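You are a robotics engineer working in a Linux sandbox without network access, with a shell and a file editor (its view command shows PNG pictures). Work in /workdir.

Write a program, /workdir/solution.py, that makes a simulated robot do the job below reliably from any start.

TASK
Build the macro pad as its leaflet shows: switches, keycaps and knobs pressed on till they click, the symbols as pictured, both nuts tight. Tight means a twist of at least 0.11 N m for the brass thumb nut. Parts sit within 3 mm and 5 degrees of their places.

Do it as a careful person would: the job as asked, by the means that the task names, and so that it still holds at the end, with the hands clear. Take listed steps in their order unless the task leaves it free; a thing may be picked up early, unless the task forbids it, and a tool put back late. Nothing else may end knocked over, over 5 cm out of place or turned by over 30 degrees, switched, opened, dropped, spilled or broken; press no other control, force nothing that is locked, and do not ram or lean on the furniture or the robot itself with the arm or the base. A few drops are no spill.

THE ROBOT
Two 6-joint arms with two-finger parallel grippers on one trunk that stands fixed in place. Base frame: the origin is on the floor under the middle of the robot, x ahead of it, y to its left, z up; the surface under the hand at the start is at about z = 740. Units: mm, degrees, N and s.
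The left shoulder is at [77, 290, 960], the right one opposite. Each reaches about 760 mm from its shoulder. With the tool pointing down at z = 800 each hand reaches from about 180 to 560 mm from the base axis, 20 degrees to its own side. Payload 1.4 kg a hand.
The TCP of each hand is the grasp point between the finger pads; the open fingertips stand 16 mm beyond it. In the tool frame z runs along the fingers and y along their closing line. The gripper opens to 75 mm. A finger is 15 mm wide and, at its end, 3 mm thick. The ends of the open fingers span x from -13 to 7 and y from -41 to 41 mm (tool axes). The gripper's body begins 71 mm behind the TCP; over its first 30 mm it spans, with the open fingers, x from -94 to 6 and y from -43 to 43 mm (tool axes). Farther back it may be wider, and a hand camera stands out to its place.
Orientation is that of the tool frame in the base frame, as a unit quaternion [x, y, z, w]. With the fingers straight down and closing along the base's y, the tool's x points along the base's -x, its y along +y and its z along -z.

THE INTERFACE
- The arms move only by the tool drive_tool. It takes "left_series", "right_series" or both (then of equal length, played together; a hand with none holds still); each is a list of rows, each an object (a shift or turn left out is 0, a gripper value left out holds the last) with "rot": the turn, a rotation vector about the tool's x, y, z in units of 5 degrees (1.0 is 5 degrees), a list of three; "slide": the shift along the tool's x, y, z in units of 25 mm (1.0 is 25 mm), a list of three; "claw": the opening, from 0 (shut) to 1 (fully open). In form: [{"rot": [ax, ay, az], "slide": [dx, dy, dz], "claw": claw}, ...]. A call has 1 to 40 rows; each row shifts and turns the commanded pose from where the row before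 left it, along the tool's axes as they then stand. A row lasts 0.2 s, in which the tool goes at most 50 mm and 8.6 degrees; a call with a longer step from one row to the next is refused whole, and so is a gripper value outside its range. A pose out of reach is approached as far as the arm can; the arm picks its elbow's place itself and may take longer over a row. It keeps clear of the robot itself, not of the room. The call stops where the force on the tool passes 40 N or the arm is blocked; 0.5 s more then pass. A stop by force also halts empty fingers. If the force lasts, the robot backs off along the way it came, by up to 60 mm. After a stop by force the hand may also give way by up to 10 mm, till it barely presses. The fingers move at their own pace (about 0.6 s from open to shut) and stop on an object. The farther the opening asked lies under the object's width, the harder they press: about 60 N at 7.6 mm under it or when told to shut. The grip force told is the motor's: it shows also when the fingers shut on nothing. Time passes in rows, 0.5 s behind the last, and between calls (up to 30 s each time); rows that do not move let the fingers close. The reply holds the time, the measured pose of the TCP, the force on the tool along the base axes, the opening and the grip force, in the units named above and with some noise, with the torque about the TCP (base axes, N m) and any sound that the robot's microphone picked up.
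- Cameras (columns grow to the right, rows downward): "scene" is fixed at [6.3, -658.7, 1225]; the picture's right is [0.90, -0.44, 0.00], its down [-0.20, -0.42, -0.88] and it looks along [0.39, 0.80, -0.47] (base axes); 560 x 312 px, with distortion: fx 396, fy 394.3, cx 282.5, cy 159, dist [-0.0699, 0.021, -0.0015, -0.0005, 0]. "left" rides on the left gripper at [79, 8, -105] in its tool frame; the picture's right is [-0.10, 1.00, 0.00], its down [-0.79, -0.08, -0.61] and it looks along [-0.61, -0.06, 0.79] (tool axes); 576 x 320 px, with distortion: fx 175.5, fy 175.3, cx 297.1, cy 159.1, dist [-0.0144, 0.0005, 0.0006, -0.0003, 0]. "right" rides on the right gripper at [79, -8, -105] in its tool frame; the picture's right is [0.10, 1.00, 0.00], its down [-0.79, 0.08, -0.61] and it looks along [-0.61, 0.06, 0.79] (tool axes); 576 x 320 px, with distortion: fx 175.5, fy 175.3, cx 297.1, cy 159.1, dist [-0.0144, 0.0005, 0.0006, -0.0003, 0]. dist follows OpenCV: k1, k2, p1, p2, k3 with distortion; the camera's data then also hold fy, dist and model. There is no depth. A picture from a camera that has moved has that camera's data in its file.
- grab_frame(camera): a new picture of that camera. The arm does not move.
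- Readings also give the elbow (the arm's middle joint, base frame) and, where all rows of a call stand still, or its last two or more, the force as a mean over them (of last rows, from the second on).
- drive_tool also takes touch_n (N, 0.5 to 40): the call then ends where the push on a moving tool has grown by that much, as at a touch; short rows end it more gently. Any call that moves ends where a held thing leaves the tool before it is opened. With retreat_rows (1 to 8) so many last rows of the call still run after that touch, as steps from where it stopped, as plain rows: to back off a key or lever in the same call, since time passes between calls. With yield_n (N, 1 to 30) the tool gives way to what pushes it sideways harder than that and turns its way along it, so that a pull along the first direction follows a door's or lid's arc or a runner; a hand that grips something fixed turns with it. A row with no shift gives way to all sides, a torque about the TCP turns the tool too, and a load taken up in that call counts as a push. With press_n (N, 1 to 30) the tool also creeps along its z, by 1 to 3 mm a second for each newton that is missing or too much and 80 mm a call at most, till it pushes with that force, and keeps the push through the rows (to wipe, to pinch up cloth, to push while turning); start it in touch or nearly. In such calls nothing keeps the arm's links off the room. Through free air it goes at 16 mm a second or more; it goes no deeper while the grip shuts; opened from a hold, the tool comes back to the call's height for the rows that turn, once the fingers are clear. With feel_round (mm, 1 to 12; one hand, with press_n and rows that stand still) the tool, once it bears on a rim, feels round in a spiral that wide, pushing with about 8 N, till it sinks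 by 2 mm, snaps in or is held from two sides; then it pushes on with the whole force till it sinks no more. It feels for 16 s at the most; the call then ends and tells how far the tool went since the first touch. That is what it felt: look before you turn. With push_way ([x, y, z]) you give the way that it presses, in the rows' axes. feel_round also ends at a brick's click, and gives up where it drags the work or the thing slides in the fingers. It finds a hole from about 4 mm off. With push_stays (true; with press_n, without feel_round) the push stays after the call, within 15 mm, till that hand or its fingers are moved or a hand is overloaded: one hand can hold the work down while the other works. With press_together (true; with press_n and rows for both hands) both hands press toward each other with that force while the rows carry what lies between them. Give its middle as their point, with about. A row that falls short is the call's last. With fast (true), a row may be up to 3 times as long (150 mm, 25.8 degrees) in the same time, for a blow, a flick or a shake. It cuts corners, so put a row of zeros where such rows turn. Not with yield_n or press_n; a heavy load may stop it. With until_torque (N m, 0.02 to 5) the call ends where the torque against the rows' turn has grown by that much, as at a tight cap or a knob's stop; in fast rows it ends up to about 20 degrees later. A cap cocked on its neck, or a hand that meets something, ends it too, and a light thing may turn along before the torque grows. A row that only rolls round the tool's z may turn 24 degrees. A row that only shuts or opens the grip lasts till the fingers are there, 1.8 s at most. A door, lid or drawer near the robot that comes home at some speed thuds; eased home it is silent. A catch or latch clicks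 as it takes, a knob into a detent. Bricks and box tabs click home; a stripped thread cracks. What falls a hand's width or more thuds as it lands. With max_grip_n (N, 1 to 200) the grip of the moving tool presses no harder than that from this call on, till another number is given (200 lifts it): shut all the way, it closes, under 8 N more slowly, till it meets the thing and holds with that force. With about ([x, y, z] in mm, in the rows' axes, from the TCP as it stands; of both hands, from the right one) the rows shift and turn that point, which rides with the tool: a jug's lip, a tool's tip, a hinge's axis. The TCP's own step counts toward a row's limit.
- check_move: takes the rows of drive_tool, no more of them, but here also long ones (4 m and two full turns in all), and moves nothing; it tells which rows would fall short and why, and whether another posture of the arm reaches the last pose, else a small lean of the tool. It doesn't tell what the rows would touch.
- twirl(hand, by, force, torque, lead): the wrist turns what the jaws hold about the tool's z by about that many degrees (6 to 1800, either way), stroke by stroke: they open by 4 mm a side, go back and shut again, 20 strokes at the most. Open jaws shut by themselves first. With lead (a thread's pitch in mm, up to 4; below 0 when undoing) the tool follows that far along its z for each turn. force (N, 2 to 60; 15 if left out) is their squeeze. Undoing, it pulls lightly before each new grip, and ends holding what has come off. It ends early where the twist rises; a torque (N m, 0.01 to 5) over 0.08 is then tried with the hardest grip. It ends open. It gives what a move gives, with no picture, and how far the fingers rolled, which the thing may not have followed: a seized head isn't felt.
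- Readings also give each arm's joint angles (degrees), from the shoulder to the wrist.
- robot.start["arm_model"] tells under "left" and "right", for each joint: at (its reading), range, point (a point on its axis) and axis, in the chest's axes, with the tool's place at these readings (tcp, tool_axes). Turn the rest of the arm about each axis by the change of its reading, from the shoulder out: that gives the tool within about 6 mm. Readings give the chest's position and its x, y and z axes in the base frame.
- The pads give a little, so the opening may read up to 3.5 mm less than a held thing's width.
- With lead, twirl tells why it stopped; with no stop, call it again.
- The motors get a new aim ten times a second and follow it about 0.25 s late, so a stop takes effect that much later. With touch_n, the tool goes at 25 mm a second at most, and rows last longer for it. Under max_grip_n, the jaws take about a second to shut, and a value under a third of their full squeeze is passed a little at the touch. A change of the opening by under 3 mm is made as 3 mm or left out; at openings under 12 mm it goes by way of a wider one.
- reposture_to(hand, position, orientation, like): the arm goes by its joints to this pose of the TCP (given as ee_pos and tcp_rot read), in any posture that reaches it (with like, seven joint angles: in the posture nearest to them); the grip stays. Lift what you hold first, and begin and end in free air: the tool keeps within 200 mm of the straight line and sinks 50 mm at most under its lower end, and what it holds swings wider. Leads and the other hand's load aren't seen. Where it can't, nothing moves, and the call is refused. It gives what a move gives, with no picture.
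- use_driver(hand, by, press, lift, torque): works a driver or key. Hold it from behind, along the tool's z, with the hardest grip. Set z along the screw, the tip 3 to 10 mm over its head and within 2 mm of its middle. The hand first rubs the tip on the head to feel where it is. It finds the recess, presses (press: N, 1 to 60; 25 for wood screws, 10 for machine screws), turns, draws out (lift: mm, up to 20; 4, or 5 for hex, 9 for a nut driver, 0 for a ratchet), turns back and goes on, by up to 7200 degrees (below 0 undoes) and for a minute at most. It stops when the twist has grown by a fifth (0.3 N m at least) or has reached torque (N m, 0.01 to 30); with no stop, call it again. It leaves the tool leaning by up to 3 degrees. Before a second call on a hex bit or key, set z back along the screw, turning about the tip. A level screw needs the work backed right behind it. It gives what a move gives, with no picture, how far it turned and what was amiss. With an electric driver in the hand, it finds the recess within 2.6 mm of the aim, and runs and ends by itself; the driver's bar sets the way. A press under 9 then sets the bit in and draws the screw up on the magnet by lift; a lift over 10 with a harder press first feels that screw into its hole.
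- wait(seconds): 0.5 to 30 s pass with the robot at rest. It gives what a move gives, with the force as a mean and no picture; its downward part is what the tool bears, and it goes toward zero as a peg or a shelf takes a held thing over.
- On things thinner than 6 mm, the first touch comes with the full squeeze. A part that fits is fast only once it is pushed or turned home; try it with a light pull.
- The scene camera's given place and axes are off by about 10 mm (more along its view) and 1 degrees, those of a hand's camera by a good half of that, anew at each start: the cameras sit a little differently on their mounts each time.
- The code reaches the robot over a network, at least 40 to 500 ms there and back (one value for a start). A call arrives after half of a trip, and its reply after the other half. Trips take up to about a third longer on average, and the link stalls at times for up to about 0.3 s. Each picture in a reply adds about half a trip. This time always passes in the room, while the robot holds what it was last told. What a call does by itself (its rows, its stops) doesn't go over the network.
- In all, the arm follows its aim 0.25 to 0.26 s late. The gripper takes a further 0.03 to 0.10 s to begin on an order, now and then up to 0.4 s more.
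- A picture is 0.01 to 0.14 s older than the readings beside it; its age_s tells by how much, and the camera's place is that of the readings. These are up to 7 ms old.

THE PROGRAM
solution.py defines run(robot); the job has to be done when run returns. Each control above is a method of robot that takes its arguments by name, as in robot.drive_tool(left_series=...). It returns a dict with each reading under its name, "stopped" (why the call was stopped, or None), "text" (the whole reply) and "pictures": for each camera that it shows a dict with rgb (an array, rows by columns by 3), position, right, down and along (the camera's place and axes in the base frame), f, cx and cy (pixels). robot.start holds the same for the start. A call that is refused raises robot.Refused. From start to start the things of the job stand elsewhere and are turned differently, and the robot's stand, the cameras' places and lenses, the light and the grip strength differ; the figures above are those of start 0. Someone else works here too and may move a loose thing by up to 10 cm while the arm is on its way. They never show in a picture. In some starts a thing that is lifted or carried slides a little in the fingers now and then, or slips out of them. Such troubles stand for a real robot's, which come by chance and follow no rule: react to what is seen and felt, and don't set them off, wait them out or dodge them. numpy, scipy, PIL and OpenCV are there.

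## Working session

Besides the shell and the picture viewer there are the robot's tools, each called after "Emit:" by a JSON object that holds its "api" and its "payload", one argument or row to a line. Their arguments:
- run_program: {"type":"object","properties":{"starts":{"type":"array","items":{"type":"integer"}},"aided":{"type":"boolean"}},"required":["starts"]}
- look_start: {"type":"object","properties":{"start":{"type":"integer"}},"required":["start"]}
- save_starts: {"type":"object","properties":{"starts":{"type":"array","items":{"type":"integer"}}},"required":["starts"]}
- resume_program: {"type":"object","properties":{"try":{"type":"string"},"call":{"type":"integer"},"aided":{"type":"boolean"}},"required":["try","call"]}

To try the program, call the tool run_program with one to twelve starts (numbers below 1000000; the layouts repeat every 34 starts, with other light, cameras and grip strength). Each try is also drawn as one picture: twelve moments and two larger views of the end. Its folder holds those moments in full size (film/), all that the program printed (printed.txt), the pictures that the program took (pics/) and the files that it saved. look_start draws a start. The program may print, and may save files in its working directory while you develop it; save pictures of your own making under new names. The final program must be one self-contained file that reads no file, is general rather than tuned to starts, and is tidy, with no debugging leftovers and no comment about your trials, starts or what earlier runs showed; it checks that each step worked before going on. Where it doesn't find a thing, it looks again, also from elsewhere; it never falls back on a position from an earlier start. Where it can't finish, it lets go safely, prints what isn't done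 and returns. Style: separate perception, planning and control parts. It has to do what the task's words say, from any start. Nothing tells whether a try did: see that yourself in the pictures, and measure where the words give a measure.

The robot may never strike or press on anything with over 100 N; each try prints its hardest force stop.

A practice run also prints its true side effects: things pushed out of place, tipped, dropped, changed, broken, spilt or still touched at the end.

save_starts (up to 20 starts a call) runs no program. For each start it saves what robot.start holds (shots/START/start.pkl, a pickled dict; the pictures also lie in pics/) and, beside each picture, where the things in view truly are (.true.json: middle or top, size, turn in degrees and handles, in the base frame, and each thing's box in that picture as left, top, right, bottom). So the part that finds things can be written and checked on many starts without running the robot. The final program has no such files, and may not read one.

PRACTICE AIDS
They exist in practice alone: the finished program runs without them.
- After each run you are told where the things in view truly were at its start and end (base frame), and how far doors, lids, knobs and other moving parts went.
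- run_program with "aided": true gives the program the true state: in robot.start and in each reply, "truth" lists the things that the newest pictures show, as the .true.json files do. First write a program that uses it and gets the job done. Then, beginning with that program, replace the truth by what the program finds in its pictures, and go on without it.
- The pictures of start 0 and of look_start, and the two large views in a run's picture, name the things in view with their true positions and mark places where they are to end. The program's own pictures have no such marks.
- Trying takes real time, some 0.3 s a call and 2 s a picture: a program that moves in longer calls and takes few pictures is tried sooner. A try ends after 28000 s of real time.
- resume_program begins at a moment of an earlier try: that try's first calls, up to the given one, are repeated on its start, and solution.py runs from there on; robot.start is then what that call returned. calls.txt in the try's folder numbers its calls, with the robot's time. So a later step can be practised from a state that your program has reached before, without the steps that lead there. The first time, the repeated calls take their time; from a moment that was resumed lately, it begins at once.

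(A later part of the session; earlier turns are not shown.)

Emit:
{"api": "run_program", "payload": {
  "starts": [22,19,29],
  "aided": true
}}

```text
start 22: the program ran to its end; ended at 403 s after 494 calls; force stops 0; side effects: pad switch3 is still touched; picture: runs/019_start22/film.png
truly, at the start (base frame, mm): wooden top frame middle [365.0, 30.0, 765.0], turned -90.0 degrees; key switch middle [588.0, 254.0, 748.0], turned -147.0 degrees; key switch middle [306.0, 208.0, 760.0], turned 151.0 degrees; key switch middle [437.0, 236.0, 764.0], turned 134.0 degrees; key switch middle [397.0, 230.0, 760.0], turned -113.0 degrees; key switch middle [446.0, 378.0, 748.0], turned -138.0 degrees; brass thumb nut middle [267.0, 238.0, 747.0], turned 161.0 degrees; brass thumb nut middle [341.0, 316.0, 759.0], turned -147.0 degrees; white keycap middle [612.0, -206.0, 746.0], turned -179.0 degrees; green keycap middle [592.0, 38.0, 746.0], turned 49.0 degrees; red keycap middle [267.0, -276.0, 746.0], turned 30.0 degrees; blue keycap middle [660.0, -238.0, 746.0], turned -36.0 degrees; yellow keycap middle [305.0, -324.0, 746.0], turned 60.0 degrees; encoder knob middle [293.0, 66.0, 748.0], turned 105.0 degrees; encoder knob middle [294.0, -224.0, 748.0], turned 104.0 degrees; macro pad board middle [425.0, 30.0, 751.0], turned -90.0 degrees
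truly, at the end (base frame, mm): wooden top frame middle [365.0, 30.0, 765.0], turned -90.0 degrees; key switch middle [306.0, 208.0, 760.0], turned 151.0 degrees; key switch middle [437.0, 236.0, 764.0], turned 134.0 degrees; key switch middle [481.0, 92.0, 792.0], turned 180.0 degrees; brass thumb nut middle [267.0, 238.0, 747.0], turned 161.0 degrees; brass thumb nut middle [341.0, 316.0, 759.0], turned -147.0 degrees; white keycap middle [612.0, -206.0, 746.0], turned -179.0 degrees; green keycap middle [592.0, 38.0, 746.0], turned 49.0 degrees; red keycap middle [267.0, -276.0, 746.0], turned 30.0 degrees; blue keycap middle [660.0, -238.0, 746.0], turned -36.0 degrees; yellow keycap middle [305.0, -324.0, 746.0], turned 60.0 degrees; encoder knob middle [293.0, 66.0, 748.0], turned 105.0 degrees; encoder knob middle [294.0, -224.0, 748.0], turned 104.0 degrees; macro pad case middle [480.0, 30.0, 770.0], turned -90.0 degrees; macro pad board middle [425.0, 30.0, 751.0], turned -90.0 degrees; macro pad leaflet middle [753.0, 49.0, 873.0], turned -83.0 degrees
., 63., 28.]), 2) [55.56  0.3 ]
(-1.4, 0) before [-1.43  0.11  2.28] [-0.7  -0.07  0.02  0.51] touch [-0.28 -0.06 -1.92] 1.6 press [-0.44 -0.46 -4.91] [-0.84 -0.14  0.04 -0.32] 2.4 (array([55., 63., 24.]), 2) [55.43  0.17]
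(2.1, 0) before [-0.42  0.03  1.95] [-0.71 -0.08  0.03  0.51] touch [-0.43 -0.38 -4.68] 1.9 press [-0.41 -0.61 -4.7 ] [-0.84 -0.09 -0.   -0.38] 3.2 (array([55., 63., 25.]), 1) [55.38  0.24]
(-2.1, 0) before [-2.41  1.11  3.67] [-0.69 -0.08 -0.01  0.64] touch [-2.17  1.19 -1.16] 2.1 press [-2.22  0.98 -1.28] [-0.76 -0.03 -0.   -0.06] 5.2 (array([53., 65., 28.]), 0) [55.51  0.29]
(0, 0.7) before [-0.58  0.8   2.79] [-0.72 -0.04 -0.02  0.58] touch [ 0.21  0.02 -1.93] 1.5 press [-0.58 -0.33 -4.14] [-0.84 -0.    0.02  0.1 ] 1.8 (array([55., 63., 25.]), 1) [55.57  0.28]
(0, -0.7) before [-0.91 -1.09  2.92] [-0.78 -0.01 -0.02  0.52] touch [-0.51 -0.71 -3.01] 1.5 press [-0.49 -0.92 -4.85] [-0.95 -0.1   0.02  0.26] 2.7 (array([55., 63., 25.]), 0) [55.51  0.24]
(0, 1.4) before [-0.25  1.2   3.31] [-0.76  0.05  0.02  1.4 ] touch [ 0.78  0.56 -1.49] 0.3 press [ 0.99  0.67 -1.58] [-0.96  0.02 -0.06  0.47] 4.9 (array([56., 64., 28.]), 0) [55.48  0.14]
(0, -1.4) before [ 0.14 -2.18  3.48] [-1.01  0.05 -0.04  0.53] touch [ 0.17 -2.26 -1.72] 1.9 press [ 0.12 -2.26 -1.8 ] [-0.98  0.05  0.07  1.64] 4.3 (array([55., 62., 28.]), 1) [55.5   0.23]
(0, 2.1) before [-0.06  1.76  2.12] [-0.99  0.06 -0.04  0.78] touch [ 1.14  0.79 -1.62] 1.8 press [ 1.4   1.03 -1.92] [-1.17  0.04  0.01  0.27] 4.7 (array([57., 65., 28.]), 0) [55.46  0.46]
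(0, -2.1) before [-0.29 -2.27  2.91] [-1.12  0.05  0.    1.18] touch [ 0.97 -3.01 -1.88] 3.1 press [ 1.19 -2.92 -2.01] [-1.15  0.05 -0.04  0.89] 4.8 (array([56., 61., 28.]), 0) [55.51  0.35]
(1, 1) before [1.6  0.89 4.44] [-1.21  0.06 -0.1   0.47] touch [ 1.55  0.66 -1.93] 2.5 press [ 1.59  0.68 -1.95] [-1.23 -0.02 -0.03  0.34] 3.9 (array([57., 65., 28.]), 0) [55.44  0.45]
(-1, 1) before [-0.66  0.69  3.26] [-1.19  0.04 -0.08  0.67] touch [ 0.24  0.16 -2.72] 1.6 press [-0.15 -0.31 -5.02] [-1.36  0.04 -0.   -0.07] 2.2 (array([55., 63., 25.]), 0) [55.52  0.34]
(1, -1) before [ 0.87 -1.02  2.74] [-1.27 -0.01 -0.01  0.47] touch [ 2.28 -1.69 -1.96] 3.6 press [ 2.32 -1.73 -2.06] [-1.22 -0.05 -0.02  0.97] 5.5 (array([58., 62., 28.]), 0) [55.46  0.35]
(-1, -1) before [-1.3  -0.86  3.3 ] [-1.28 -0.01  0.09  1.17] touch [-1.39 -0.72 -2.01] 3.1 press [-1.45 -0.76 -2.02] [-1.06  0.03 -0.1   1.37] 5.2 (array([54., 63., 28.]), 0) [55.65  0.22]

start 19: the program crashed; ended at 56 s after 35 calls; force stops 0; side effects: pad knob0 is still touched; picture: runs/019_start19/film.png
truly, at the start (base frame, mm): wooden top frame middle [415.0, -70.0, 765.0], turned -90.0 degrees; key switch middle [371.0, 164.0, 760.0], turned -12.0 degrees; key switch middle [638.0, 144.0, 748.0], turned -14.0 degrees; key switch middle [437.0, 142.0, 760.0], turned -121.0 degrees; key switch middle [335.0, -60.0, 748.0], turned -25.0 degrees; key switch middle [318.0, 55.0, 748.0], turned 31.0 degrees; brass thumb nut middle [509.0, 89.0, 759.0], turned -13.0 degrees; brass thumb nut middle [499.0, 252.0, 747.0], turned 90.0 degrees; white keycap middle [619.0, -6.0, 746.0], turned 33.0 degrees; green keycap middle [357.0, -262.0, 758.0], turned -101.0 degrees; red keycap middle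 [441.0, -365.0, 758.0], turned 139.0 degrees; blue keycap middle [385.0, -431.0, 746.0], turned 32.0 degrees; yellow keycap middle [630.0, -411.0, 746.0], turned 173.0 degrees; encoder knob middle [474.0, -115.0, 760.0], turned -135.0 degrees; encoder knob middle [607.0, -325.0, 748.0], turned -92.0 degrees; macro pad board middle [475.0, -70.0, 751.0], turned -90.0 degrees
truly, at the end (base frame, mm): wooden top frame middle [415.0, -70.0, 765.0], turned -90.0 degrees; key switch middle [371.0, 164.0, 760.0], turned -12.0 degrees; key switch middle [638.0, 144.0, 748.0], turned -14.0 degrees; key switch middle [437.0, 142.0, 760.0], turned -121.0 degrees; key switch middle [335.0, -60.0, 748.0], turned -25.0 degrees; key switch middle [318.0, 55.0, 748.0], turned 31.0 degrees; brass thumb nut middle [509.0, 89.0, 759.0], turned -13.0 degrees; brass thumb nut middle [499.0, 252.0, 747.0], turned 90.0 degrees; white keycap middle [619.0, -6.0, 746.0], turned 33.0 degrees; green keycap middle [357.0, -262.0, 758.0], turned -101.0 degrees; red keycap middle [441.0, -365.0, 758.0], turned 139.0 degrees; blue keycap middle [385.0, -431.0, 746.0], turned 32.0 degrees; yellow keycap middle [630.0, -411.0, 746.0], turned 173.0 degrees; encoder knob middle [534.0, -142.0, 830.0], turned -69.0 degrees; encoder knob middle [607.0, -325.0, 748.0], turned -92.0 degrees; macro pad case middle [530.0, -70.0, 770.0], turned -90.0 degrees
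picked encoder knob [ -1. -45.   8.] hold [ 1.97  0.   15.81] [ 2.39 -0.   15.81] [ 2.87  0.13 15.83] [ 0.48  0.13  0.03 -0.    0.45 -0.  ] 3 146 21.4 21.4 []
checkpoint hover 35
Traceback (most recent call last):
  File "solution.py", line 22, in run
    a.slide(raised(T,7),3);align(c,a,raised(T,3),.4,.8,2);p,e0,h0=see()
    ~~~~~~~^^^^^^^^^^^^^^^
  File "/workdir/src/h_arm.py", line 120, in slide
    raise Trouble("a pose is out of reach")
lib.Trouble: a pose is out of reach

start 29: the program ran to its end; ended at 503 s after 411 calls; force stops 0; side effects: none; picture: runs/019_start29/film.png
truly, at the start (base frame, mm): wooden top frame middle [315.0, -20.0, 765.0], turned -90.0 degrees; key switch middle [533.0, -23.0, 748.0], turned -24.0 degrees; key switch middle [282.0, 264.0, 760.0], turned 175.0 degrees; key switch middle [540.0, 84.0, 748.0], turned -49.0 degrees; key switch middle [323.0, 186.0, 760.0], turned 26.0 degrees; key switch middle [370.0, 335.0, 748.0], turned -65.0 degrees; brass thumb nut middle [520.0, 23.0, 747.0], turned -118.0 degrees; brass thumb nut middle [535.0, 195.0, 747.0], turned -150.0 degrees; white keycap middle [541.0, -172.0, 746.0], turned -102.0 degrees; green keycap middle [475.0, -204.0, 758.0], turned -45.0 degrees; red keycap middle [208.0, -336.0, 746.0], turned 175.0 degrees; blue keycap middle [552.0, -258.0, 746.0], turned -128.0 degrees; yellow keycap middle [396.0, -314.0, 758.0], turned -158.0 degrees; encoder knob middle [257.0, -200.0, 760.0], turned -180.0 degrees; encoder knob middle [480.0, -356.0, 748.0], turned 165.0 degrees; macro pad case middle [430.0, -20.0, 770.0], turned -90.0 degrees
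truly, at the end (base frame, mm): wooden top frame middle [315.0, -20.0, 765.0], turned -90.0 degrees; key switch middle [533.0, -23.0, 748.0], turned -24.0 degrees; key switch middle [282.0, 264.0, 760.0], turned 175.0 degrees; key switch middle [540.0, 84.0, 748.0], turned -49.0 degrees; key switch middle [370.0, 335.0, 748.0], turned -65.0 degrees; brass thumb nut middle [520.0, 23.0, 747.0], turned -118.0 degrees; brass thumb nut middle [441.0, 92.0, 780.0], turned -118.0 degrees; white keycap middle [541.0, -172.0, 746.0], turned -102.0 degrees; green keycap middle [475.0, -204.0, 758.0], turned -45.0 degrees; red keycap middle [208.0, -336.0, 746.0], turned 175.0 degrees; blue keycap middle [552.0, -258.0, 746.0], turned -128.0 degrees; yellow keycap middle [396.0, -314.0, 758.0], turned -158.0 degrees; encoder knob middle [257.0, -200.0, 760.0], turned -180.0 degrees; encoder knob middle [480.0, -356.0, 748.0], turned 165.0 degrees; macro pad case middle [430.0, -20.0, 770.0], turned -90.0 degrees; macro pad board middle [375.0, -20.0, 751.0], turned -90.0 degrees
6 -0.15]
(-1.4, 0) before [-0.76  0.83  3.52] [0.06 0.03 0.02 0.15] touch [-2.23  1.53 -4.26] 0.3 press [-3.82  2.32 -8.75] [-0.03  0.05  0.   -0.02] 0.8 (array([ 66., 112.,  28.]), 90) [55.68 -0.21]
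(2.1, 0) before [ 1.92 -0.56  3.22] [-0.44  0.16  0.01 -0.04] touch [ 2.43 -0.72 -1.85] 1.2 press [-0.2   0.66 -8.22] [ 0.66 -0.26 -0.02 -0.04] 1.9 (array([ 66., 112.,  28.]), 90) [55.63 -0.22]
(-2.1, 0) before [-2.1   0.01  2.28] [-0.03  0.38  0.    0.21] touch [-3.1   0.19 -4.55] 1.1 press [-4.28  0.84 -8.72] [-0.92  0.14  0.04  0.3 ] 2.5 (array([ 66., 112.,  28.]), 90) [55.73 -0.2 ]
(0, 0.7) before [0.22 0.24 3.42] [-0.2   0.1   0.06 -0.15] touch [-0.09  0.69 -1.49] 1.1 press [-1.84  1.67 -7.01] [-0.4  -0.4   0.   -0.16] 0.7 (array([ 66., 112.,  28.]), 90) [55.69 -0.19]
(0, -0.7) before [ 0.39 -1.95  3.25] [-0.36  0.26  0.03  0.07] touch [ 0.22 -1.9  -3.71] 1.3 press [ 0.41 -1.96 -6.73] [-0.29  0.62  0.02  0.26] 2.7 (array([ 66., 112.,  28.]), 89) [55.68 -0.21]
(0, 1.4) before [0.15 1.63 2.77] [ 0.35 -0.21  0.01 -0.02] touch [ 0.94  0.99 -2.81] 1.4 press [ 0.09  1.2  -7.04] [ 0.9  -0.38  0.01  0.03] 2.4 (array([ 66., 112.,  28.]), 90) [55.63 -0.2 ]
(0, -1.4) before [ 0.24 -1.81  2.99] [-0.38  0.28  0.05  0.22] touch [-0.19 -1.65 -4.4 ] 2.4 press [-0.33 -1.55 -7.89] [0.09 0.5  0.01 0.05] 1.5 (array([ 66., 112.,  28.]), 90) [55.65 -0.2 ]
(0, 2.1) before [0.19 2.3  2.55] [-0.   -0.12 -0.02 -0.16] touch [-0.04  2.24 -3.72] 1.7 press [-1.55  2.92 -8.09] [-1.2   0.1  -0.04 -0.01] 1.1 (array([ 66., 112.,  28.]), 90) [55.64 -0.25]
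(0, -2.1) before [-0.34 -2.52  2.65] [-0.31  0.64  0.03 -0.22] touch [-0.32 -2.35 -4.28] 2.1 press [-1.74 -1.56 -8.67] [-0.42  0.25  0.1   0.26] 0.3 (array([ 66., 112.,  28.]), 90) [55.68 -0.19]
(1, 1) before [2.7  0.61 2.66] [-0.08 -0.21  0.03  0.11] touch [ 1.95  1.02 -4.69] 1.5 press [ 1.03  1.59 -8.12] [-0.  0. -0.  0.] 1.6 (array([ 66., 112.,  28.]), 90) [55.66 -0.23]
(-1, 1) before [-0.84  1.    2.94] [ 0.03 -0.02  0.02  0.12] touch [-1.35  1.02 -4.54] 1.8 press [-3.08  1.93 -8.69] [-0.34 -0.01 -0.01  0.04] 3.1 (array([ 66., 112.,  28.]), 90) [55.67 -0.2 ]
(1, -1) before [ 0.8  -1.58  2.38] [-0.15  0.33  0.05  0.02] touch [ 0.62 -1.02 -2.69] 1.2 press [-0.51 -0.31 -6.47] [1.1  0.24 0.03 0.04] 1.1 (array([ 66., 112.,  28.]), 90) [55.63 -0.2 ]
(-1, -1) before [-1.15 -1.13  3.34] [-0.24  0.52  0.03 -0.06] touch [-1.68 -1.02 -3.02] 0.9 press [-3.4   0.   -8.36] [-1.41  0.35 -0.03  0.02] 1.3 (array([ 66., 112.,  28.]), 90) [55.65 -0.21]
```

```bash
cd /workdir; ls; ls src dev runs; wc -l src/*.py dev/*.py; cat solution.py
```

```text
__pycache__
dev
mont.py
pics
runs
shots
solution.py
src
start0
tr.py
up.py
v
dev:
007_start0.pkl
007_start0_q.pkl
007_start3.pkl
__pycache__
cams.pkl
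cams2.pkl
data.py
ex.py
exp0.py
f1.pkl
f1.py
f2.py
f3.py
f4.py
kin0.py
lib.py
m1.py
m2.py
m3.py
old_geometry.py
parts0.py
plot.py
pr.sh
r1.py
rec.py
s1.py
s2.pkl
s2.py
t1.py
t2.py
t3.py
vis0.py

runs:
002_start1
004_start0
005_start0
006_start0
007_start0
007_start3
008_start0
008_start3
009_start0
009_start3
010_start0
011_start0
012_start0
013_start0
013_start3
014_start22
015_start22
016_start22
017_start15
017_start22
017_start29
018_start10
018_start13
018_start18
018_start2
018_start20
018_start26
018_start31
018_start5
018_start7
018_start8
019_start19
019_start22
019_start29

src:
a_geometry.py
b_models.py
c_tracking.py
d_parts.py
e_estimation.py
h_arm.py
i_cell.py
   182 src/a_geometry.py
   131 src/b_models.py
   331 src/c_tracking.py
   198 src/d_parts.py
    92 src/e_estimation.py
   172 src/h_arm.py
    59 src/i_cell.py
    30 dev/data.py
   112 dev/ex.py
    36 dev/exp0.py
    13 dev/f1.py
    38 dev/f2.py
    13 dev/f3.py
    20 dev/f4.py
    52 dev/kin0.py
    15 dev/lib.py
    21 dev/m1.py
    28 dev/m2.py
    16 dev/m3.py
   145 dev/old_geometry.py
   113 dev/parts0.py
    16 dev/plot.py
    21 dev/r1.py
    25 dev/rec.py
    14 dev/s1.py
    16 dev/s2.py
    24 dev/t1.py
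    33 dev/t2.py
    25 dev/t3.py
    51 dev/vis0.py
  2042 total
import sys; sys.path.insert(0,'/workdir/dev')
from ex import *
def run(robot):
    robot=Counter(robot);c=begin(robot);L,R=c.arms
    mode={(425,30):'switch',(475,-70):'knob',(375,-20):'nut'}[tuple(int(x) for x in c.origin[:2])]
    a=L
    park(c,c.other(a));calibrate(c,a)
    S=truth(c,mode,robot.start)
    if mode=='knob': park(c,a);a=R;calibrate(c,a)
    t=min(S,key=lambda t:(t['p'][2]<0)*200+np.linalg.norm(t['p'][:2]-[-60,a.side*150]));k=kind_of(t)
    H=pick2(c,a,t,{'switch':5.7,'knob':7,'nut':6}[mode],15)
    entry={'switch':(0,SOCKETS_Y[1],0),'knob':(0,SHAFTS_Y[1],SHAFT_HEIGHT),'nut':(0,STUDS_Y[0],STUD_HEIGHT)}[mode]
    yaw=(-90 if mode=='switch' else -a.side*20)+yaw_of(pose(tool_down()@H[:3,:3]))
    goal=lambda: raised(c.case.pose@pose(rot_z(yaw),entry),k.height/2)
    T=raised(goal()@inverse(H),15);a.travel(T)
    checkpoint(c,'hover',(H,entry,yaw,mode))
    n=0
    def see():
        p=look2(c,a);g,H2=in_hand(a,p,k,H);return p,deg6(difference(goal(),a.tool@H))[:3],deg6(difference(H,H2))[[0,1,2,4]]
    for off in [(0,0)]*3+[(x,0) for x in (.7,-.7,1.4,-1.4,2.1,-2.1)]+[(0,y) for y in (.7,-.7,1.4,-1.4,2.1,-2.1)]+[(1,1),(-1,1),(1,-1),(-1,-1)]:
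        G=goal();T=shifted(G@inverse(H),[*off,0])
        a.slide(raised(T,7),3);align(c,a,raised(T,3),.4,.8,2);p,e0,h0=see()
        a.slide(raised(a.tool,-6),1);a.play([a.aim]);doubt(c);p,e1,h1=see();F1=a.force[2];n1=notes(a.reply)
        press_to(a,a.aim,1.5,G[:3,3]);doubt(c);p,e2,h2=see();t=held_truth(c,a,p,mode)
        save(p,f'p{n}');n+=1
        print(off,'before',e0,h0,'touch',e1,F1,'press',e2,h2,a.force[2],*n1,*notes(a.reply),t and (t['p'],t['tilt']),c.case.pose[:2,3])
        a.slide(raised(a.tool,12),3)
        if notes(a.reply): print(notes(a.reply))
        if abs(h2[3])>6 or abs(h2[0])>2: break
```

```bash
cd /workdir; cat src/a_geometry.py src/b_models.py
```

```text
import cv2
import numpy as np
from scipy.spatial.transform import Rotation

# =============================================================================
# Geometry
# =============================================================================
UP = np.array([0.0, 0.0, 1.0])
HANDS = ("left", "right")


def unit(v):
    v = np.asarray(v, float)
    return v / np.maximum(np.linalg.norm(v, axis=-1, keepdims=True), 1e-12)


def turn(axis, angle):
    """Rotation matrix about a unit axis, angle in radians."""
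    x, y, z = axis
    c, s = np.cos(angle), np.sin(angle)
    k = 1 - c
    return np.array([[c + x * x * k, x * y * k - z * s, x * z * k + y * s],
                     [y * x * k + z * s, c + y * y * k, y * z * k - x * s],
                     [z * x * k - y * s, z * y * k + x * s, c + z * z * k]])


def exp_rot(w):
    return cv2.Rodrigues(np.asarray(w, float))[0]


def log_rot(R):
    w = 0.5 * np.array([R[2, 1] - R[1, 2], R[0, 2] - R[2, 0], R[1, 0] - R[0, 1]])
    s, c = np.linalg.norm(w), 0.5 * (np.trace(R) - 1)
    if c < -0.99:
        return Rotation.from_matrix(R).as_rotvec()
    return w * (np.arctan2(s, c) / s) if s > 1e-12 else w


def rot_x(deg):
    return turn((1, 0, 0), np.radians(deg))


def rot_y(deg):
    return turn((0, 1, 0), np.radians(deg))


def rot_z(deg):
    return turn((0, 0, 1), np.radians(deg))


def pose(R=np.eye(3), p=(0, 0, 0)):
    T = np.eye(4)
    T[:3, :3], T[:3, 3] = R, p
    return T


def inverse(T):
    return pose(T[:3, :3].T, -T[:3, :3].T @ T[:3, 3])


def apply(T, points):
    return np.asarray(points, float) @ T[:3, :3].T + T[:3, 3]


def shifted(T, d):
    return pose(T[:3, :3], T[:3, 3] + d)


def raised(T, height):
    return shifted(T, height * UP)


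def nudged(T, x):
    """T shifted by x[:3] and turned about its own origin by x[3:], both in the outer axes."""
    return pose(exp_rot(x[3:6]) @ T[:3, :3], T[:3, 3] + x[:3])


def difference(A, B):
    """The nudge that takes pose A to pose B."""
    return np.r_[B[:3, 3] - A[:3, 3], log_rot(B[:3, :3] @ A[:3, :3].T)]


def carry(offset):
    """Turns a small nudge of one point of a rigid body into that of the point at this offset."""
    G = np.eye(6)
    G[:3, 3:] = np.cross(np.eye(3), offset).T
    return G


def yaw_of(T):
    return np.degrees(np.arctan2(T[1, 0], T[0, 0]))


def tilt_of(T):
    """Angle between the z axis of T and the vertical, in degrees."""
    return np.degrees(np.arccos(np.clip(T[2, 2], -1, 1)))


def wrap(deg, period=360):
    return (deg + period / 2) % period - period / 2


def tool_down(yaw=0.0, lean=0.0):
    """Tool axes pointing down; a positive lean lowers the camera's side of the hand."""
    return rot_z(yaw) @ rot_y(-lean) @ np.diag([-1.0, 1.0, -1.0])


class Kinematics:
    """One arm's six joints, from the model that the robot gives at the start."""
    JOINTS = [0, 1, 3, 4, 5, 6]

    def __init__(self, start, hand):
        model = start["arm_model"][hand]
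        chest = pose(np.array(start["chest axes"], float).T, start["chest position"])
        self.zero = np.radians(model["at"])[self.JOINTS]
        self.low, self.high = np.radians(model["range"])[self.JOINTS].T
        self.points = apply(chest, np.array(model["point"])[self.JOINTS])
        self.axes = unit(np.array(model["axis"])[self.JOINTS] @ chest[:3, :3].T)
        axes = Rotation.from_matrix(chest[:3, :3] @ np.array(model["tool_axes"]).T).as_matrix()
        self.tool = pose(axes, apply(chest, model["tcp"]))
        wrist = self.points[4] + self.axes[4] * ((self.points[5] - self.points[4]) @ self.axes[4])
        outward = unit(np.cross(self.axes[1], UP))
        self.wrist = apply(inverse(self.tool), wrist)
        self.links = self._flat(np.diff(np.vstack([self.points[:4], wrist]), axis=0), outward)
        self.swing = self._flat(self.axes[4], outward)
        self.offsets = self.zero - self._angles(self.tool[:3, :3], self.tool[:3, 3])[0]

    def chain(self, q):
        """Tool pose, and the axis and a point of every joint."""
        R, p, axes, points = np.eye(3), np.zeros(3), [], []
        for axis, point, angle in zip(self.axes, self.points, q - self.zero):
            axes.append(R @ axis)
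            points.append(R @ point + p)
            R = R @ turn(axis, angle)
            p = points[-1] - R @ point
        return pose(R, p) @ self.tool, np.array(axes), np.array(points)

    def forward(self, q):
        return self.chain(q)[0]

    def jacobian(self, q):
        T, a, points = self.chain(q)
        r = T[:3, 3] - points
        swing = a[:, [1, 2, 0]] * r[:, [2, 0, 1]] - a[:, [2, 0, 1]] * r[:, [1, 2, 0]]
        return T, np.vstack([swing.T, a.T])

    def _flat(self, v, outward):
        """A vector in the arm's upright plane as a complex number."""
        return (v * outward).sum(-1) + 1j * v[..., 2]

    def _angles(self, R, p):
        """The joint angles but for a constant each, in closed form, and the elbow's cosine."""
        wrist = R @ self.wrist + p - self.points[0]
        outward = unit(wrist * (1, 1, 0))
        side = np.cross(UP, outward)
        roll = R @ (self.axes[5] @ self.tool[:3, :3])
        swing = unit(np.cross(side, roll)) * np.sign(np.cross(self.axes[1], self.axes[5]) @ self.axes[4])
        pitch = self._flat(swing, outward) / self.swing
        span = self._flat(wrist, outward) - self.links[0] - self.links[3] * pitch
        upper, lower = np.abs(self.links[1:3])
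        cosine = (np.abs(span) ** 2 - upper ** 2 - lower ** 2) / (2 * upper * lower)
        elbow = np.arccos(np.clip(cosine, -1, 1))
        shoulder = -np.angle(span) - np.angle(upper + lower * np.exp(1j * elbow))

        def between(a, b, axis):
            return np.arctan2((np.cross(a, b) * axis).sum(-1), (a * b).sum(-1))

        return np.stack([np.arctan2(outward[..., 1], outward[..., 0]) * self.axes[0, 2], shoulder, elbow,
                         -np.angle(pitch) - shoulder - elbow, between(side, roll, swing),
                         between(swing, R[..., 0], roll)], -1), cosine

    def solve(self, T):
        """Joint angles for one tool pose or a stack of them; out of reach, the elbow's is overstretched."""
        q, cosine = self._angles(T[..., :3, :3], T[..., :3, 3])
        q[..., 2] -= np.maximum(cosine - 1, 0)
        middle = (self.low + self.high) / 2
        return middle + wrap(q + self.offsets - middle, 2 * np.pi)

    def margin(self, q):
        """How far (degrees) the joints stay from their limits and the elbow from being stretched."""
        limits = np.minimum(q - self.low, self.high - q).min(-1)
        return np.degrees(np.minimum(limits, q[..., 2] - self.offsets[2] - 0.2))


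# =============================================================================
# What the things look like (mm). The world frame lies in the middle of the
# board's top: x toward the leaflet, y along the board to the left, z up.
# =============================================================================
TABLE_Z = -12.0
BOARD = np.array([120.0, 300.0])          # half sizes
MAT = np.array([114.0, 294.0])
PADS = [(75, 275), (75, 225), (75, 175), (10, 250), (10, 200)]
PAD_HALF, PAD_HEIGHT = 7.0, 3.5
RAILS_Y = (-85.0, 85.0)

# The case's frame lies in the middle of its top, the wooden frame's in the middle of its underside.
PLATE = np.array([28.0, 133.0])
CASE_HEIGHT, FRAME_HEIGHT, RAIL_HEIGHT = 19.0, 6.0, 10.0
SOCKETS_Y = 44.0 + 19.05 * np.array([2, 1, 0, -1, -2])
SOCKET_HALF = 7.2
SHAFTS_Y, SHAFT_HEIGHT = (-35.0, -75.0), 18.0
STUDS_Y, STUD_HEIGHT = (118.0, -118.0), 18.0
WINDOW_Y, WINDOW = 44.0, np.array([10.0, 48.1])

# A finger in the tool frame: its flat front, then (z, x of its back edge, thickness) from the tip upward.
FINGER_FRONT, FINGER_TIP, WIDEST = 7.0, 16.0, 75.0
FINGER = np.array([(16, -4, 2.85), (-12, -25, 7.7), (-47.6, -45, 21.9), (-62, -52, 25)])
PALM = np.array([(-94, -47, -135), (8, 47, -62)], float)


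def ground(points):
    """The height of the table, the board or one of its pads under these points."""
    xy = np.asarray(points, float)[..., :2]
    on_pad = (np.abs(xy[..., None, :] - PADS).max(-1) < PAD_HALF).any(-1)
    return np.where((np.abs(xy) < BOARD).all(-1), on_pad * PAD_HEIGHT, TABLE_Z)


def material(colour, brightness, tint, gloss=0.0):
    """Mean and inverse covariance of a face's colour, as a multiple of the mat's."""
    colour = np.array(colour, float)
    return colour, np.linalg.inv(brightness ** 2 * np.outer(colour, colour) + gloss ** 2 + tint ** 2 * np.eye(3))


MATERIALS = {
    "ground": material((1, 1, 1), 3, 3),
    "black": material((0.35, 0.33, 0.33), 0.4, 0.05),
    "hole": material((0.25, 0.2, 0.15), 0.5, 0.12),
    "milky": material((1.5, 1.35, 1.25), 0.35, 0.08),
    "stem": material((1.1, 0.35, 0.3), 0.35, 0.1, 0.1),
    "brass": material((1.1, 0.65, 0.2), 0.6, 0.1, 0.1),
    "steel": material((1.2, 1.1, 1.0), 0.6, 0.15),
    "ink": material((0.4, 0.35, 0.25), 0.5, 0.15),
    "paint": material((1.8, 1.7, 1.6), 0.3, 0.15),
    "white": material((1.6, 1.45, 1.35), 0.35, 0.08),
    "green": material((0.45, 0.95, 0.5), 0.35, 0.08, 0.1),
    "red": material((1.4, 0.35, 0.3), 0.35, 0.08, 0.1),
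    "blue": material((0.35, 0.6, 1.1), 0.35, 0.08, 0.1),
    "yellow": material((1.7, 1.2, 0.25), 0.35, 0.1, 0.1),
}


def square(half, z):
    return np.array([(half, -half, z), (half, half, z), (-half, half, z), (-half, -half, z)], float)


def circle(radius, z, count=16):
    angles = np.linspace(0, 2 * np.pi, count, endpoint=False)
    radius *= 1 + 3.3 / count ** 2
    return np.c_[radius * np.cos(angles), radius * np.sin(angles), np.full(count, z)]


def block(low, high, stuff):
    """The faces of a convex block between two rings, as (corners, material)."""
    walls = [(np.array([low[i - 1], low[i], high[i], high[i - 1]]), stuff) for i in range(len(low))]
    return walls + [(low[::-1], stuff), (high, stuff)]


def bar(left, right, half_left, half_right):
    """A piece of a symbol that is symmetric about the x axis."""
    return [(left, -half_left), (right, -half_right), (right, half_right), (left, half_left)]


class Kind:
    """A kind of small part: blocks stacked along z, the origin in the middle. `period` is the turn about z
    that leaves it as it was (0: any) and `tilts` are the ways in which it may lie."""

    def __init__(self, name, family, count, height, width, period, tilts, faces):
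        self.name, self.family, self.count, self.period, self.tilts = name, family, count, period, tilts
        self.height, self.width = height, width
        faces = [(points - height / 2 * UP, stuff) for points, stuff in faces]
        self.points = np.vstack([points for points, _ in faces])
        ends = np.cumsum([len(points) for points, _ in faces])
        self.spans = [slice(a, b) for a, b in zip(np.r_[0, ends], ends)]
        self.middles = np.array([points.mean(0) for points, _ in faces])
        self.normals = unit([np.cross(np.roll(points, 1, 0), points).sum(0) for points, _ in faces])
        stuffs = ["ground"] + [stuff for _, stuff in faces]
        self.labels = [stuffs.index(stuff) if stuff in ("ink", "paint") else i for i, stuff in enumerate(stuffs)][1:]
        self.colours, self.firmness = (np.array([MATERIALS[stuff][i] for stuff in stuffs]) for i in (0, 1))

    def depth(self, R):
        """How far the lowest point lies under the middle."""
        return -(self.points @ R[2]).min()

    def attitudes(self):
        for tilt in self.tilts:
            upright = tilt % 180 == 0
            period = min(self.period, 90 if tilt else 360) if upright else 360
            for yaw in np.arange(0, period or 1, 15 if upright else 20):
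                yield rot_z(yaw) @ rot_x(tilt)


def keycap(colour, stuff, *symbol):
    faces = block(square(9, 0), square(7.1, 12), colour) + [(square(2.4, -0.1)[::-1], "hole")]
    faces += [(np.c_[piece, np.full(len(piece), 12.1)], stuff) for piece in symbol]
    return Kind(f"{colour} keycap", "keycap", 1, 12.0, 18.0, 360, (0, 180, 100, 48), faces)


SWITCH = Kind("switch", "switch", 5, 16.0, 15.4, 90, (0, 80, 105, 35),
              block(square(6.6, 0), square(7.3, 7), "black") + block(square(7.3, 7), square(5.65, 12.3), "milky")
              + [(square(3.4, 12.4), "stem")] + block(square(1.7, 12.4), square(1.7, 15.6), "stem"))
NUT = Kind("nut", "nut", 2, 14.0, 17.0, 0, (0, 180, 90, 45),
           block(circle(6, 0, 12), circle(6, 4, 12), "brass") + block(circle(8.45, 4), circle(8.45, 14), "brass")
           + [(circle(2.4, 14.1, 8), "hole"), (circle(2.4, -0.1, 8)[::-1], "hole")])
KNOB = Kind("knob", "knob", 2, 17.0, 21.5, 0, (0, 180, 88, 45),
            block(circle(10.9, 0), circle(10.3, 17), "steel") + [(circle(3.2, -0.1, 8)[::-1], "hole")])
# From left to right on the finished pad; each symbol stands upright when its x points to the right.
KEYCAPS = [keycap("white", "ink", bar(-3.4, -2.1, 3.2, 3.2), bar(-1.9, 3.3, 0, 3.2)),
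           keycap("green", "paint", bar(-2.5, 4.3, 3.9, 0)),
           keycap("red", "paint", bar(-4.8, -2.6, 1.4, 1.4), bar(-2.6, 0.1, 1.4, 3.7), bar(1.1, 4.9, 0.75, 0.75)),
           keycap("blue", "paint", bar(-4.6, 1.5, 2.5, 2.5), bar(1.2, 4.7, 0, 2.5)),
           keycap("yellow", "ink", [(-2.6, -3.6), (2.6, -3.6), (2.6, 0.2), (-2.6, 0.2)],
                  [(-4.1, 0.1), (4.1, 0.1), (0, 4.2)])]
KINDS = [SWITCH, NUT, KNOB] + KEYCAPS
```

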